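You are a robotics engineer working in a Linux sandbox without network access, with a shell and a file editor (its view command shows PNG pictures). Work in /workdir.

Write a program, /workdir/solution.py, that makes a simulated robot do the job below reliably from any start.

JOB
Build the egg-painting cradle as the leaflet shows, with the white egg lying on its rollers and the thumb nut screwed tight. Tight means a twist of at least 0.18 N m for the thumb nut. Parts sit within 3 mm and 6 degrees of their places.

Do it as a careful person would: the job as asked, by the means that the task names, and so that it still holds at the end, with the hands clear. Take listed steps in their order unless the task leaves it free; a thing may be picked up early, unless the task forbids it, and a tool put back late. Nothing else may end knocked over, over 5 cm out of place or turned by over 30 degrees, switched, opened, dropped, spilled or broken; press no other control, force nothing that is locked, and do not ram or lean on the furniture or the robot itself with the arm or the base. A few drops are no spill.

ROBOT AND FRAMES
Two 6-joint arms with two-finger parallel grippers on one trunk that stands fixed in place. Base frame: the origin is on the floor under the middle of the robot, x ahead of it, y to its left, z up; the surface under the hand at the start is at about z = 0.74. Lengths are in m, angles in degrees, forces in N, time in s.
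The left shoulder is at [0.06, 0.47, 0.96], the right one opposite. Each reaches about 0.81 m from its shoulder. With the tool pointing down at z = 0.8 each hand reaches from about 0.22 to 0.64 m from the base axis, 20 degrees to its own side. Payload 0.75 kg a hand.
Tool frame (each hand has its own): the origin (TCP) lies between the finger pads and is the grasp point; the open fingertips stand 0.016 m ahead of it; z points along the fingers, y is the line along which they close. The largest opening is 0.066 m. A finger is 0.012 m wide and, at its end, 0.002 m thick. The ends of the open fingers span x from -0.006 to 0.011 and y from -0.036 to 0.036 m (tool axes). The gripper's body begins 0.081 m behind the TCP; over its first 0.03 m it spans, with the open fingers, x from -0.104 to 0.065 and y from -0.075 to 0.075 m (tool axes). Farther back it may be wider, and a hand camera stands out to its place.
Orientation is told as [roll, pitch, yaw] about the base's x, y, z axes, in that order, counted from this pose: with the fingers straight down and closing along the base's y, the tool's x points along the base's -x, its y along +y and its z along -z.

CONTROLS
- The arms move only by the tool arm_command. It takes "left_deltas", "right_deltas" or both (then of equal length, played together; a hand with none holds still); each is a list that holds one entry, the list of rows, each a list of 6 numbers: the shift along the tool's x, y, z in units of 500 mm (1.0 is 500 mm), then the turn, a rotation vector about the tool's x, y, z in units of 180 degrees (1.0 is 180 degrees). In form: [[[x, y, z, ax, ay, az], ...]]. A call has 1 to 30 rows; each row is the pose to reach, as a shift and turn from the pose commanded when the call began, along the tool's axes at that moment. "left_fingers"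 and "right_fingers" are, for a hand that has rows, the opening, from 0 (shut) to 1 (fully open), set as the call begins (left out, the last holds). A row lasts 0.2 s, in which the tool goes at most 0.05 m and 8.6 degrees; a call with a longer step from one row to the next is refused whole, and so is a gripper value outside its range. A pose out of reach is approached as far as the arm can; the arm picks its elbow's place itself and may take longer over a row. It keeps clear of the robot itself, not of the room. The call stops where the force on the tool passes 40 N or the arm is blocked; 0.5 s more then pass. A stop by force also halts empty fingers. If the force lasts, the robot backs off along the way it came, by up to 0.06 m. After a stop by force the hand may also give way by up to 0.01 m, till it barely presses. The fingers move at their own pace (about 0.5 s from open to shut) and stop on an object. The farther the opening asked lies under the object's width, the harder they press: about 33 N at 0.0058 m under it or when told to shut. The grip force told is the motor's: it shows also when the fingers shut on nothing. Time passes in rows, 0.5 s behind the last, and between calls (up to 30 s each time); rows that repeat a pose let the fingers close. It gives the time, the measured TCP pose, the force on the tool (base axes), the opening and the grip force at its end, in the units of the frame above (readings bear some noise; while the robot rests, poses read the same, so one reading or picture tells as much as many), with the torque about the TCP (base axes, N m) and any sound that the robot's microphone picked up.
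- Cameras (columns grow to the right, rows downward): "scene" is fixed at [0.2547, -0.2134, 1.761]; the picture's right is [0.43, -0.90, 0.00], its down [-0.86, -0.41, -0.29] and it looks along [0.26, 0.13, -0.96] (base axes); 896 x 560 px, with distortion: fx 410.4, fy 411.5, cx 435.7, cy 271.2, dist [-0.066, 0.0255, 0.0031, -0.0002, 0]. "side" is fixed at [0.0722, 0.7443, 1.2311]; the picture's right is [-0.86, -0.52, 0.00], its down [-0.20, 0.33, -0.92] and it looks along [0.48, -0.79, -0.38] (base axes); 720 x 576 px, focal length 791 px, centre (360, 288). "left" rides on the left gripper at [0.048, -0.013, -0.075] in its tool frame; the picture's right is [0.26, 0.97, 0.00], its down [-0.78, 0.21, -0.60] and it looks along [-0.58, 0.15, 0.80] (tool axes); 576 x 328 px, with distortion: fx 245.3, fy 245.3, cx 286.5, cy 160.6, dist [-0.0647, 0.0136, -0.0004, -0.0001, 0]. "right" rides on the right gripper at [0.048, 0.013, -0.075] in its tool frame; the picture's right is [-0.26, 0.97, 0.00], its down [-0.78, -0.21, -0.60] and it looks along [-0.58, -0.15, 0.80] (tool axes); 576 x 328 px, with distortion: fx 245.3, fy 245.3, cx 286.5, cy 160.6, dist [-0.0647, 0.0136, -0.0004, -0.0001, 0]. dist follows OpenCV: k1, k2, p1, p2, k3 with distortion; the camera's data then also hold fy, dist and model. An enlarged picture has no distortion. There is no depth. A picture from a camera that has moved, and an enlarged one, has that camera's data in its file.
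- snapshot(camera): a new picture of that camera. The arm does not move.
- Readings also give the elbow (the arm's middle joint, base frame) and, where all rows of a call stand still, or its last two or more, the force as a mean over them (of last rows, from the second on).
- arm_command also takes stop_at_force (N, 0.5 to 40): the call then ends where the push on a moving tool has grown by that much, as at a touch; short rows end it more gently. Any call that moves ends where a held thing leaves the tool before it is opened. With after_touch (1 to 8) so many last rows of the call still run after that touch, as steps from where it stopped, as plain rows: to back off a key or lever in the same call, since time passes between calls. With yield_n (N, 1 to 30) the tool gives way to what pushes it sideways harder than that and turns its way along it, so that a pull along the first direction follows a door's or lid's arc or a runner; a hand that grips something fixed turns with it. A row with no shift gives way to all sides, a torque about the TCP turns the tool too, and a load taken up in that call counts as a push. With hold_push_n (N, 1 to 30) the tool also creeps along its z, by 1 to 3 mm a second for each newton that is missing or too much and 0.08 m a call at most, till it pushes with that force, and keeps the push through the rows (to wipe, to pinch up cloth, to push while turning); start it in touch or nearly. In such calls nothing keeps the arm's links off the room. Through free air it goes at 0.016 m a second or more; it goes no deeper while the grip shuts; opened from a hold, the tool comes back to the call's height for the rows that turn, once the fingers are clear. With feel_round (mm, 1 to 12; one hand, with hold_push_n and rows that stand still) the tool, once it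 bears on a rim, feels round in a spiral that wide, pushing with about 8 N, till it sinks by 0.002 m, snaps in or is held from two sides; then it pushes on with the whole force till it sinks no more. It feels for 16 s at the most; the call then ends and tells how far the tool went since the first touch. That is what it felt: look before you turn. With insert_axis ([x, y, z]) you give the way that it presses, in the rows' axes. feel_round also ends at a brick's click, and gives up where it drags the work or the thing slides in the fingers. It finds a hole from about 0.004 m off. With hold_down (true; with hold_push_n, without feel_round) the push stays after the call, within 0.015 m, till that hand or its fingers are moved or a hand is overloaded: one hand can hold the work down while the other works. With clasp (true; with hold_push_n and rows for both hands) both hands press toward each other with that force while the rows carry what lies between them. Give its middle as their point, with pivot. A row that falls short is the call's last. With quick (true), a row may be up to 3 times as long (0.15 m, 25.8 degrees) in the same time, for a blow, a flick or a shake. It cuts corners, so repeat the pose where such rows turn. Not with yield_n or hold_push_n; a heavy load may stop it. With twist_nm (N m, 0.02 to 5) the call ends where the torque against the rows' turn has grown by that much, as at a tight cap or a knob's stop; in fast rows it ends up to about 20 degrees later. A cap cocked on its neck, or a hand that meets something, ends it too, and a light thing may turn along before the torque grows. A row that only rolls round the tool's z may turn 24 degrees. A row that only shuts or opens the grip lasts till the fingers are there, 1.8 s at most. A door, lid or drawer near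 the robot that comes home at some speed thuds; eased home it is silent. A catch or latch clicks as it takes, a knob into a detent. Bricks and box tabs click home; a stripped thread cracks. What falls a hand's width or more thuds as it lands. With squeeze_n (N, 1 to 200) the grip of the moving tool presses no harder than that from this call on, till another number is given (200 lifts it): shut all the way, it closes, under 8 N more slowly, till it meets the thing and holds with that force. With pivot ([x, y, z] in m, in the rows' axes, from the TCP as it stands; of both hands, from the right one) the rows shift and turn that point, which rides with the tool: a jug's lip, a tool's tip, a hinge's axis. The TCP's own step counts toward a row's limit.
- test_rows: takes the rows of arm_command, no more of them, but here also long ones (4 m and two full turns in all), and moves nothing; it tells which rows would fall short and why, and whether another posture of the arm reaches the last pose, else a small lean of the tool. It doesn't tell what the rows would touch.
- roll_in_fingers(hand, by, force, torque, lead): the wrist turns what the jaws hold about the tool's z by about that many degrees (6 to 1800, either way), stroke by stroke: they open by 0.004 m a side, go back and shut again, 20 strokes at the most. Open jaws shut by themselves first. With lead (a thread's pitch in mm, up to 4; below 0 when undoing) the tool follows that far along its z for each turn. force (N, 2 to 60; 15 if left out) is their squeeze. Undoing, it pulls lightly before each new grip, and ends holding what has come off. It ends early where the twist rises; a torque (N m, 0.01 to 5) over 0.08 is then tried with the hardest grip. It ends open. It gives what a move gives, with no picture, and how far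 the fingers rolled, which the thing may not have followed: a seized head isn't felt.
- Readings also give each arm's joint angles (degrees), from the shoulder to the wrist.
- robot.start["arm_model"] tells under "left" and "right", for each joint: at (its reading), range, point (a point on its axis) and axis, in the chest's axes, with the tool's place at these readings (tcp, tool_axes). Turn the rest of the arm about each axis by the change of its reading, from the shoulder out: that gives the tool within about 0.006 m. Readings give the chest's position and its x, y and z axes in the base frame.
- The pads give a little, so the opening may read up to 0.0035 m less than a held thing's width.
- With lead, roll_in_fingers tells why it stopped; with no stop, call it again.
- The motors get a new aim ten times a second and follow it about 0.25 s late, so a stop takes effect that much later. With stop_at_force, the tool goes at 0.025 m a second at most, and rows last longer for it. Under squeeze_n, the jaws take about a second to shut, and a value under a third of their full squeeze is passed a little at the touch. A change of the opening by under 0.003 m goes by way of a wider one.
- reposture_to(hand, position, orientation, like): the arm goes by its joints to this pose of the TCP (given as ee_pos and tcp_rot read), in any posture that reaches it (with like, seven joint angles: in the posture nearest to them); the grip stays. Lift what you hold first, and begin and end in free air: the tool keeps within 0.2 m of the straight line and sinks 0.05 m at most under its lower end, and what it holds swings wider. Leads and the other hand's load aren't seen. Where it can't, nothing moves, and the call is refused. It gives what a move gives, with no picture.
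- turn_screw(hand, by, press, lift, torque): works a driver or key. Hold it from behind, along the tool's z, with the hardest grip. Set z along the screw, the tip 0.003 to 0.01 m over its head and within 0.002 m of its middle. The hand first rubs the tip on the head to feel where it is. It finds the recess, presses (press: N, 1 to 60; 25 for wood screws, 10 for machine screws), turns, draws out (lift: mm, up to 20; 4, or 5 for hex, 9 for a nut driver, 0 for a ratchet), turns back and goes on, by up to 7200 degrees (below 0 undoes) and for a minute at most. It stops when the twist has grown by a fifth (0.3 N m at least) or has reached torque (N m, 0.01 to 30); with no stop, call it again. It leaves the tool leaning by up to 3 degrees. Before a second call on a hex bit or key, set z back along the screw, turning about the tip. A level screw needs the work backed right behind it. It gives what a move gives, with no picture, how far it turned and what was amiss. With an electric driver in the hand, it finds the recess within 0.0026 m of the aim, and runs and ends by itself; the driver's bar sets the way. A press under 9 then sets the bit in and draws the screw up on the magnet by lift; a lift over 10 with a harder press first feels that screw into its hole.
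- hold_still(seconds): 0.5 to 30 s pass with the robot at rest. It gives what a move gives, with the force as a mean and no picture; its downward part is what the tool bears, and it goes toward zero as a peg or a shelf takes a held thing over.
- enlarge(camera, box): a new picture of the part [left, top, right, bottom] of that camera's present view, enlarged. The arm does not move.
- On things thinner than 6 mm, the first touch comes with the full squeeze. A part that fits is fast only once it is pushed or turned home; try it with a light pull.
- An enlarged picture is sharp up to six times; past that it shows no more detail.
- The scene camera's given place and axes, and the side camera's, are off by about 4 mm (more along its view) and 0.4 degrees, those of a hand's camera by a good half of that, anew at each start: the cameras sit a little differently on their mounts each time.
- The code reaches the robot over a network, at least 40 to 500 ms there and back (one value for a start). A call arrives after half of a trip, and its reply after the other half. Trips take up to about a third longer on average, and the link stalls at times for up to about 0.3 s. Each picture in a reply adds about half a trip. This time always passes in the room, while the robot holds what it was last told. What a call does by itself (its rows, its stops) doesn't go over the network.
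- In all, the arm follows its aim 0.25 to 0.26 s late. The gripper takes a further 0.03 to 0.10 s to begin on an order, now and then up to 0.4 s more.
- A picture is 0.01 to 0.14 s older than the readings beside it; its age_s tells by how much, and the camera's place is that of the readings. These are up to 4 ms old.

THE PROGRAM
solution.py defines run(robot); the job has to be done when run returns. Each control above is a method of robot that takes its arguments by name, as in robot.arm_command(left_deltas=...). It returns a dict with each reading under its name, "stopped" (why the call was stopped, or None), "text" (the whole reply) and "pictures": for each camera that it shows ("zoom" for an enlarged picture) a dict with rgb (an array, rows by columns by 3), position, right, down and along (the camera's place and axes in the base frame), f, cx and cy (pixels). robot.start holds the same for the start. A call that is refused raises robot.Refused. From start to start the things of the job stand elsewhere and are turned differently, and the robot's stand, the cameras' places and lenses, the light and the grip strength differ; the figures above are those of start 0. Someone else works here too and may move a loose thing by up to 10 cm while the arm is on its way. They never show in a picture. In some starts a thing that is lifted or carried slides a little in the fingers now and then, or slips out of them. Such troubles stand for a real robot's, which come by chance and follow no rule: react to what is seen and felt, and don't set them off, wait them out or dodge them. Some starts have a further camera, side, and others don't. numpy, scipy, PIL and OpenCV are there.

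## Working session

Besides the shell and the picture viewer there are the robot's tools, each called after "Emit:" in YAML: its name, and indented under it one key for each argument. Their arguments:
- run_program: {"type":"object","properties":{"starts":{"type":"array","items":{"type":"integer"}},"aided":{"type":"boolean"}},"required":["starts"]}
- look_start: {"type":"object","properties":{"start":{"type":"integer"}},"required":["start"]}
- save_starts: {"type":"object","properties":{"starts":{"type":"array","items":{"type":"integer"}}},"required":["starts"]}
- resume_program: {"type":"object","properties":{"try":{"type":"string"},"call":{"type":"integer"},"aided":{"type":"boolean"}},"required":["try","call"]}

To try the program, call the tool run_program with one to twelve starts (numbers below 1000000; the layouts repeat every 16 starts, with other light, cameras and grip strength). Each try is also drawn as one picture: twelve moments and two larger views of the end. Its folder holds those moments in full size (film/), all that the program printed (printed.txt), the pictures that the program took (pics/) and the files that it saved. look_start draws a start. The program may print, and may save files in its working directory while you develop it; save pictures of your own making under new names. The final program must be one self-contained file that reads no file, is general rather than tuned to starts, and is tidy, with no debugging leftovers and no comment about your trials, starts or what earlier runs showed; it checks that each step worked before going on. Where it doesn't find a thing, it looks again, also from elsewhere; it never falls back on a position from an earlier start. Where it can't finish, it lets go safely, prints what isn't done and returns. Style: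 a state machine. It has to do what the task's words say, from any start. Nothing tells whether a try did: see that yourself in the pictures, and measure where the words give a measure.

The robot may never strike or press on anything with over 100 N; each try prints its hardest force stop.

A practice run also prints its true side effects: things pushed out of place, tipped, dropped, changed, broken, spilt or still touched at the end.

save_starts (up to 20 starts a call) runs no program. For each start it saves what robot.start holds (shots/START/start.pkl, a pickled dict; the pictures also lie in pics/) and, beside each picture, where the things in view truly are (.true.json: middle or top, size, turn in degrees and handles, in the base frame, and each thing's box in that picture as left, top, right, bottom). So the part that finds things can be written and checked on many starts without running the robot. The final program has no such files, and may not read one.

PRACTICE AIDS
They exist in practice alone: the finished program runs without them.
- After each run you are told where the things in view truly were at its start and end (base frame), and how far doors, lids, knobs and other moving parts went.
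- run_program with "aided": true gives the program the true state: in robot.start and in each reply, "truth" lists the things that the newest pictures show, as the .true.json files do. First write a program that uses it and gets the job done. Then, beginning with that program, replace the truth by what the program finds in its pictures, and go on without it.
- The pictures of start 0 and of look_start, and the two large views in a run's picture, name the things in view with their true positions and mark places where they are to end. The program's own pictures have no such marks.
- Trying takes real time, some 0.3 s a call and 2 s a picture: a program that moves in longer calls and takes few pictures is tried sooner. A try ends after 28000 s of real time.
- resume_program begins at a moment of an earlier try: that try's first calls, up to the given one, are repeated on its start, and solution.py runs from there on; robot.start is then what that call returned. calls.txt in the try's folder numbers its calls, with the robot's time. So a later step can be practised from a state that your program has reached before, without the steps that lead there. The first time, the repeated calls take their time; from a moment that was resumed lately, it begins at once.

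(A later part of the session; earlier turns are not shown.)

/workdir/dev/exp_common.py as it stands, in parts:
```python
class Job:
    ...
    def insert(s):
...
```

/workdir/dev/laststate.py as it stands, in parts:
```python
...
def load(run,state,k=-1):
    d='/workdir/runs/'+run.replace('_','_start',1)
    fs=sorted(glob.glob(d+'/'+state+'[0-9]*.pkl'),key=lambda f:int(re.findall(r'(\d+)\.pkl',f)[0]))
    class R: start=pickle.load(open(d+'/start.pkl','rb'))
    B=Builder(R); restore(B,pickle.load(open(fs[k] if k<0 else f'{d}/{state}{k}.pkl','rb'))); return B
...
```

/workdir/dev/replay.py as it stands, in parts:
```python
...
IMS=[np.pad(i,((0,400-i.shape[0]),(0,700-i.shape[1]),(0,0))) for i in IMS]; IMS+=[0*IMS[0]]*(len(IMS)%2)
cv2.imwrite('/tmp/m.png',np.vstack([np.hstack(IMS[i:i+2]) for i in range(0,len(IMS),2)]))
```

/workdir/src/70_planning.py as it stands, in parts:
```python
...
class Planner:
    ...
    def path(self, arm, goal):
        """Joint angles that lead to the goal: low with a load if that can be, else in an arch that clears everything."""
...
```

```bash
cd /workdir && cat > /tmp/seq.py <<'E'
import glob,json,os,sys,numpy as np,cv2
def pics(run):
    out=[]
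    for f in glob.glob(f'/workdir/runs/043_start{run}/pics/*_zoom.json'):
        j=json.load(open(f)); p=j['position']
        out.append((int(os.path.basename(f).split('_')[0]),'S' if p[2]>1.6 else 'h',np.round(p,3),j['f'],f[:-4]+'png'))
    return sorted(out,key=lambda o:o[0])
if __name__=='__main__':
    for run in (7124,90006):
        P=pics(run); s=''; last=-9
        for n,c,p,f,_ in P:
            if n>last+1: s+=f' {n}:'
            s+=c; last=n
        print(run,s[len(s)//4:len(s)*3//4]); print()
E
python3 /tmp/seq.py
```

```text
7124  199:h 207:h 213:hhhS 220:hhhS 232:hhhS 241:hhhS 250:SSS 254:hhS 260:hS 270:hS 279:hhhS 286:hhhS 298:hhhS 305:hhhS 313:hhhS 322:hhhS 329:SSS 333:hhS 339:hh 346:hS 354:hhh 360:hhh 368:hhh 374:hhh 382:hhhh 388:SSS 392:hhS 398:hhS 407:hS 415:hhhS 422:hhhS 433:hhhS 441:hhhhS 450:SSS 454:hhS 459:hh 462:hh 465:SSS 470:SSS 475:hh 479:hh 487:hh 495:hhhhS 503:hhhhS 513:hhhhS 524:hhhhS 537:h 540:h 553:h 565:h 5

90006 191:hhS 197:hhS 207:hS 214:hhhS 221:hhhS 233:hhhS 242:hhhhS 251:SSS 255:hhS 261:hh 270:hS 279:hhhS 286:hhhS 298:hhhS 306:hhhhS 315:SSS 319:hhS 324:hhS 334:hS 341:hhh 347:hhh 358:hhh 364:hhh 371:hhh 377:SSS 381:hhS 388:hh 397:h 404:hhhS 411:hhhS 423:hhhS 431:hhhhS 439:SSS 443:hhS 449:hS 452:hS 455:SSS 460:SSS 464:hhS 470:hh 477:h 481:hhh 487:hhh 498:hhhS 506:hhhh 514:SSS 519:hhS 525:hhS 535:hhS 543:hhhh 55
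```

```bash
cd /workdir && cat > /tmp/mk.py <<'E'
import sys; sys.path.insert(0,'/tmp')
from seq import *
def im(run,n,t):
    f=[p for p in pics(run) if p[0]==n][0][4]; a=cv2.imread(f); a=cv2.resize(a,(int(400*a.shape[1]/a.shape[0]),400))[:, :640]
    a=np.pad(a,((0,0),(0,640-a.shape[1]),(0,0))); cv2.putText(a,f'{run} {t}',(5,20),0,0.7,(0,255,255),2); return a
cv2.imwrite('/tmp/m.png',np.vstack([np.hstack([im(7124,450,'before'),im(7124,465,'after')]),np.hstack([im(90006,439,'before'),im(90006,455,'after')])]))
tiles=[]
for run in (4001,51203,7124,90006,333335,12008,640009,2026,777003,5004,888000,31330):
    P=[p for p in pics(run)][-5:]; last=P[-1][0]
    h=[p for p in P if p[1]=='h' and p[0]>last-5]; f=min(h,key=lambda p:p[3])[4]; a=cv2.imread(f); H,W=a.shape[:2]
    a=cv2.resize(a[:, (W-int(H*1.1))//2:(W+int(H*1.1))//2],(385,350)); cv2.putText(a,str(run),(5,20),0,0.7,(0,255,255),2); tiles.append(a)
cv2.imwrite('/tmp/ends.png',np.vstack([np.hstack(tiles[i:i+4]) for i in (0,4,8)]))
E
python3 /tmp/mk.py
```

```text
(no output)
```

View /tmp/m.png

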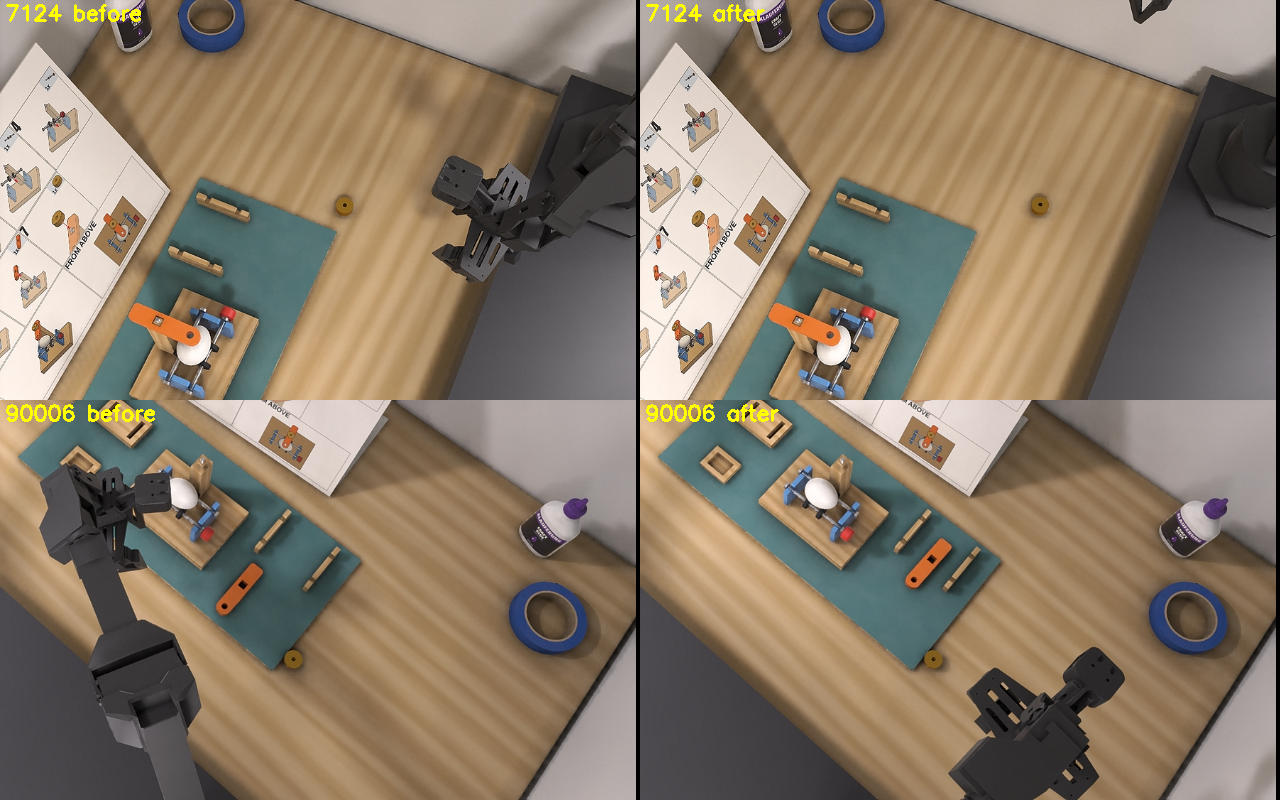

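View /tmp/ends.png

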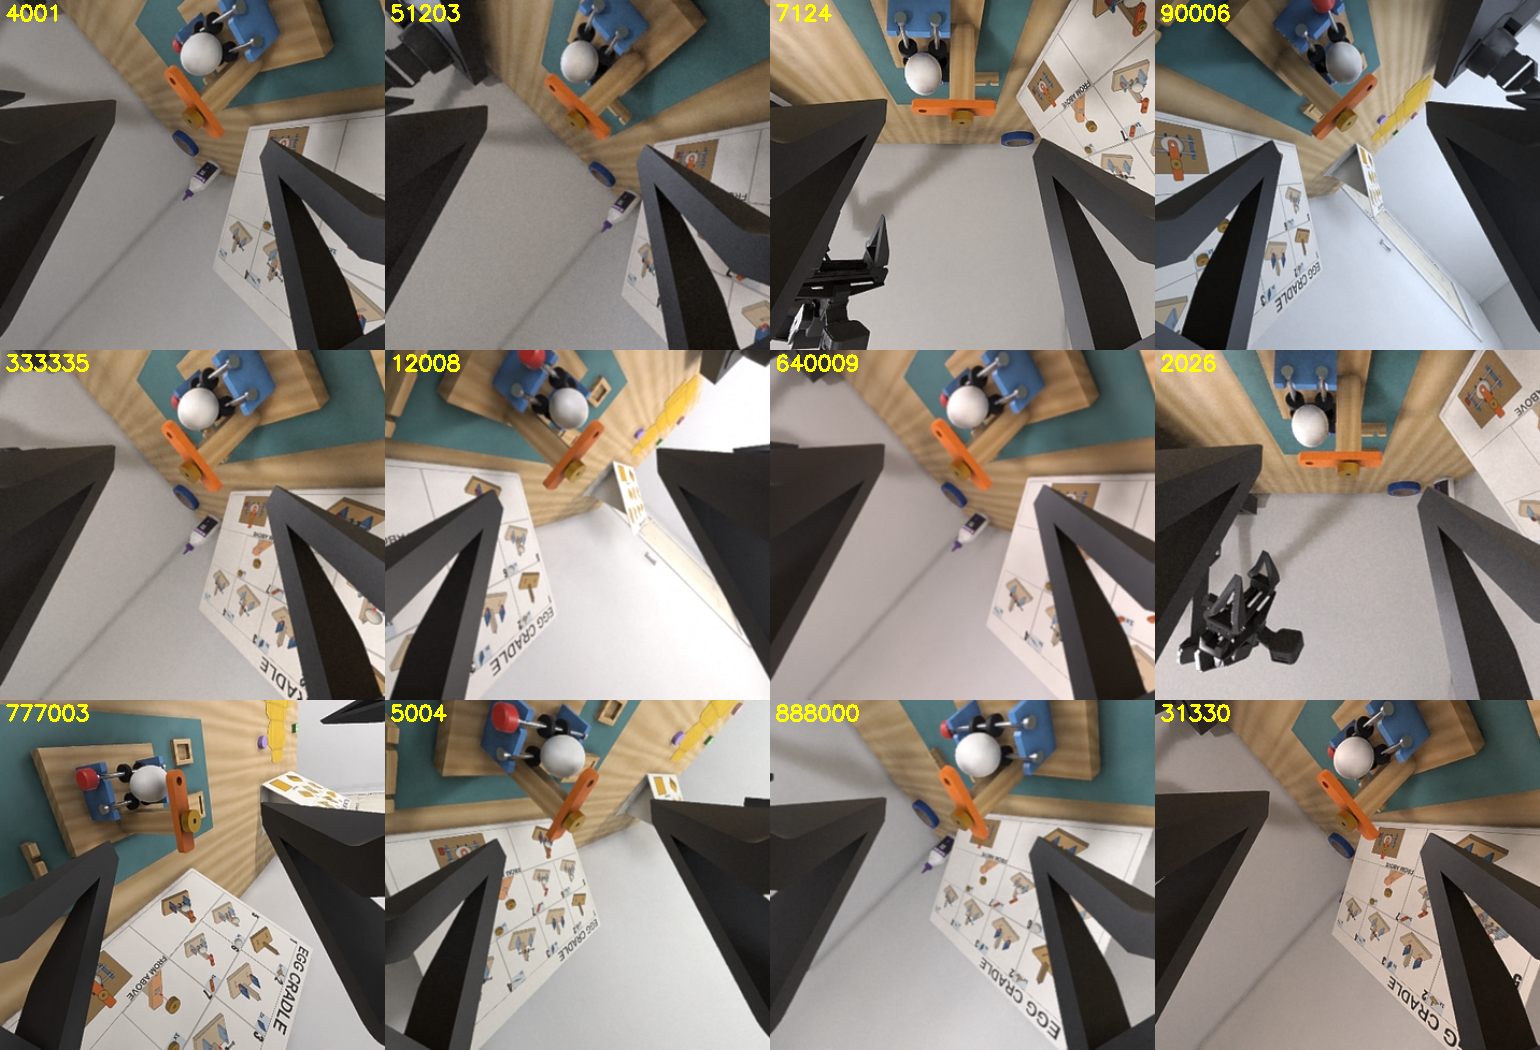

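```bash
cd /workdir && md5sum solution.py runs/043_start*/solution.py | cut -c1-32 | sort | uniq -c && grep -cE "pickle|truth|open\(|LOG\(" solution.py
```

```text
     13 c608ac065e8c692f18bf3201473e5a27
0
```

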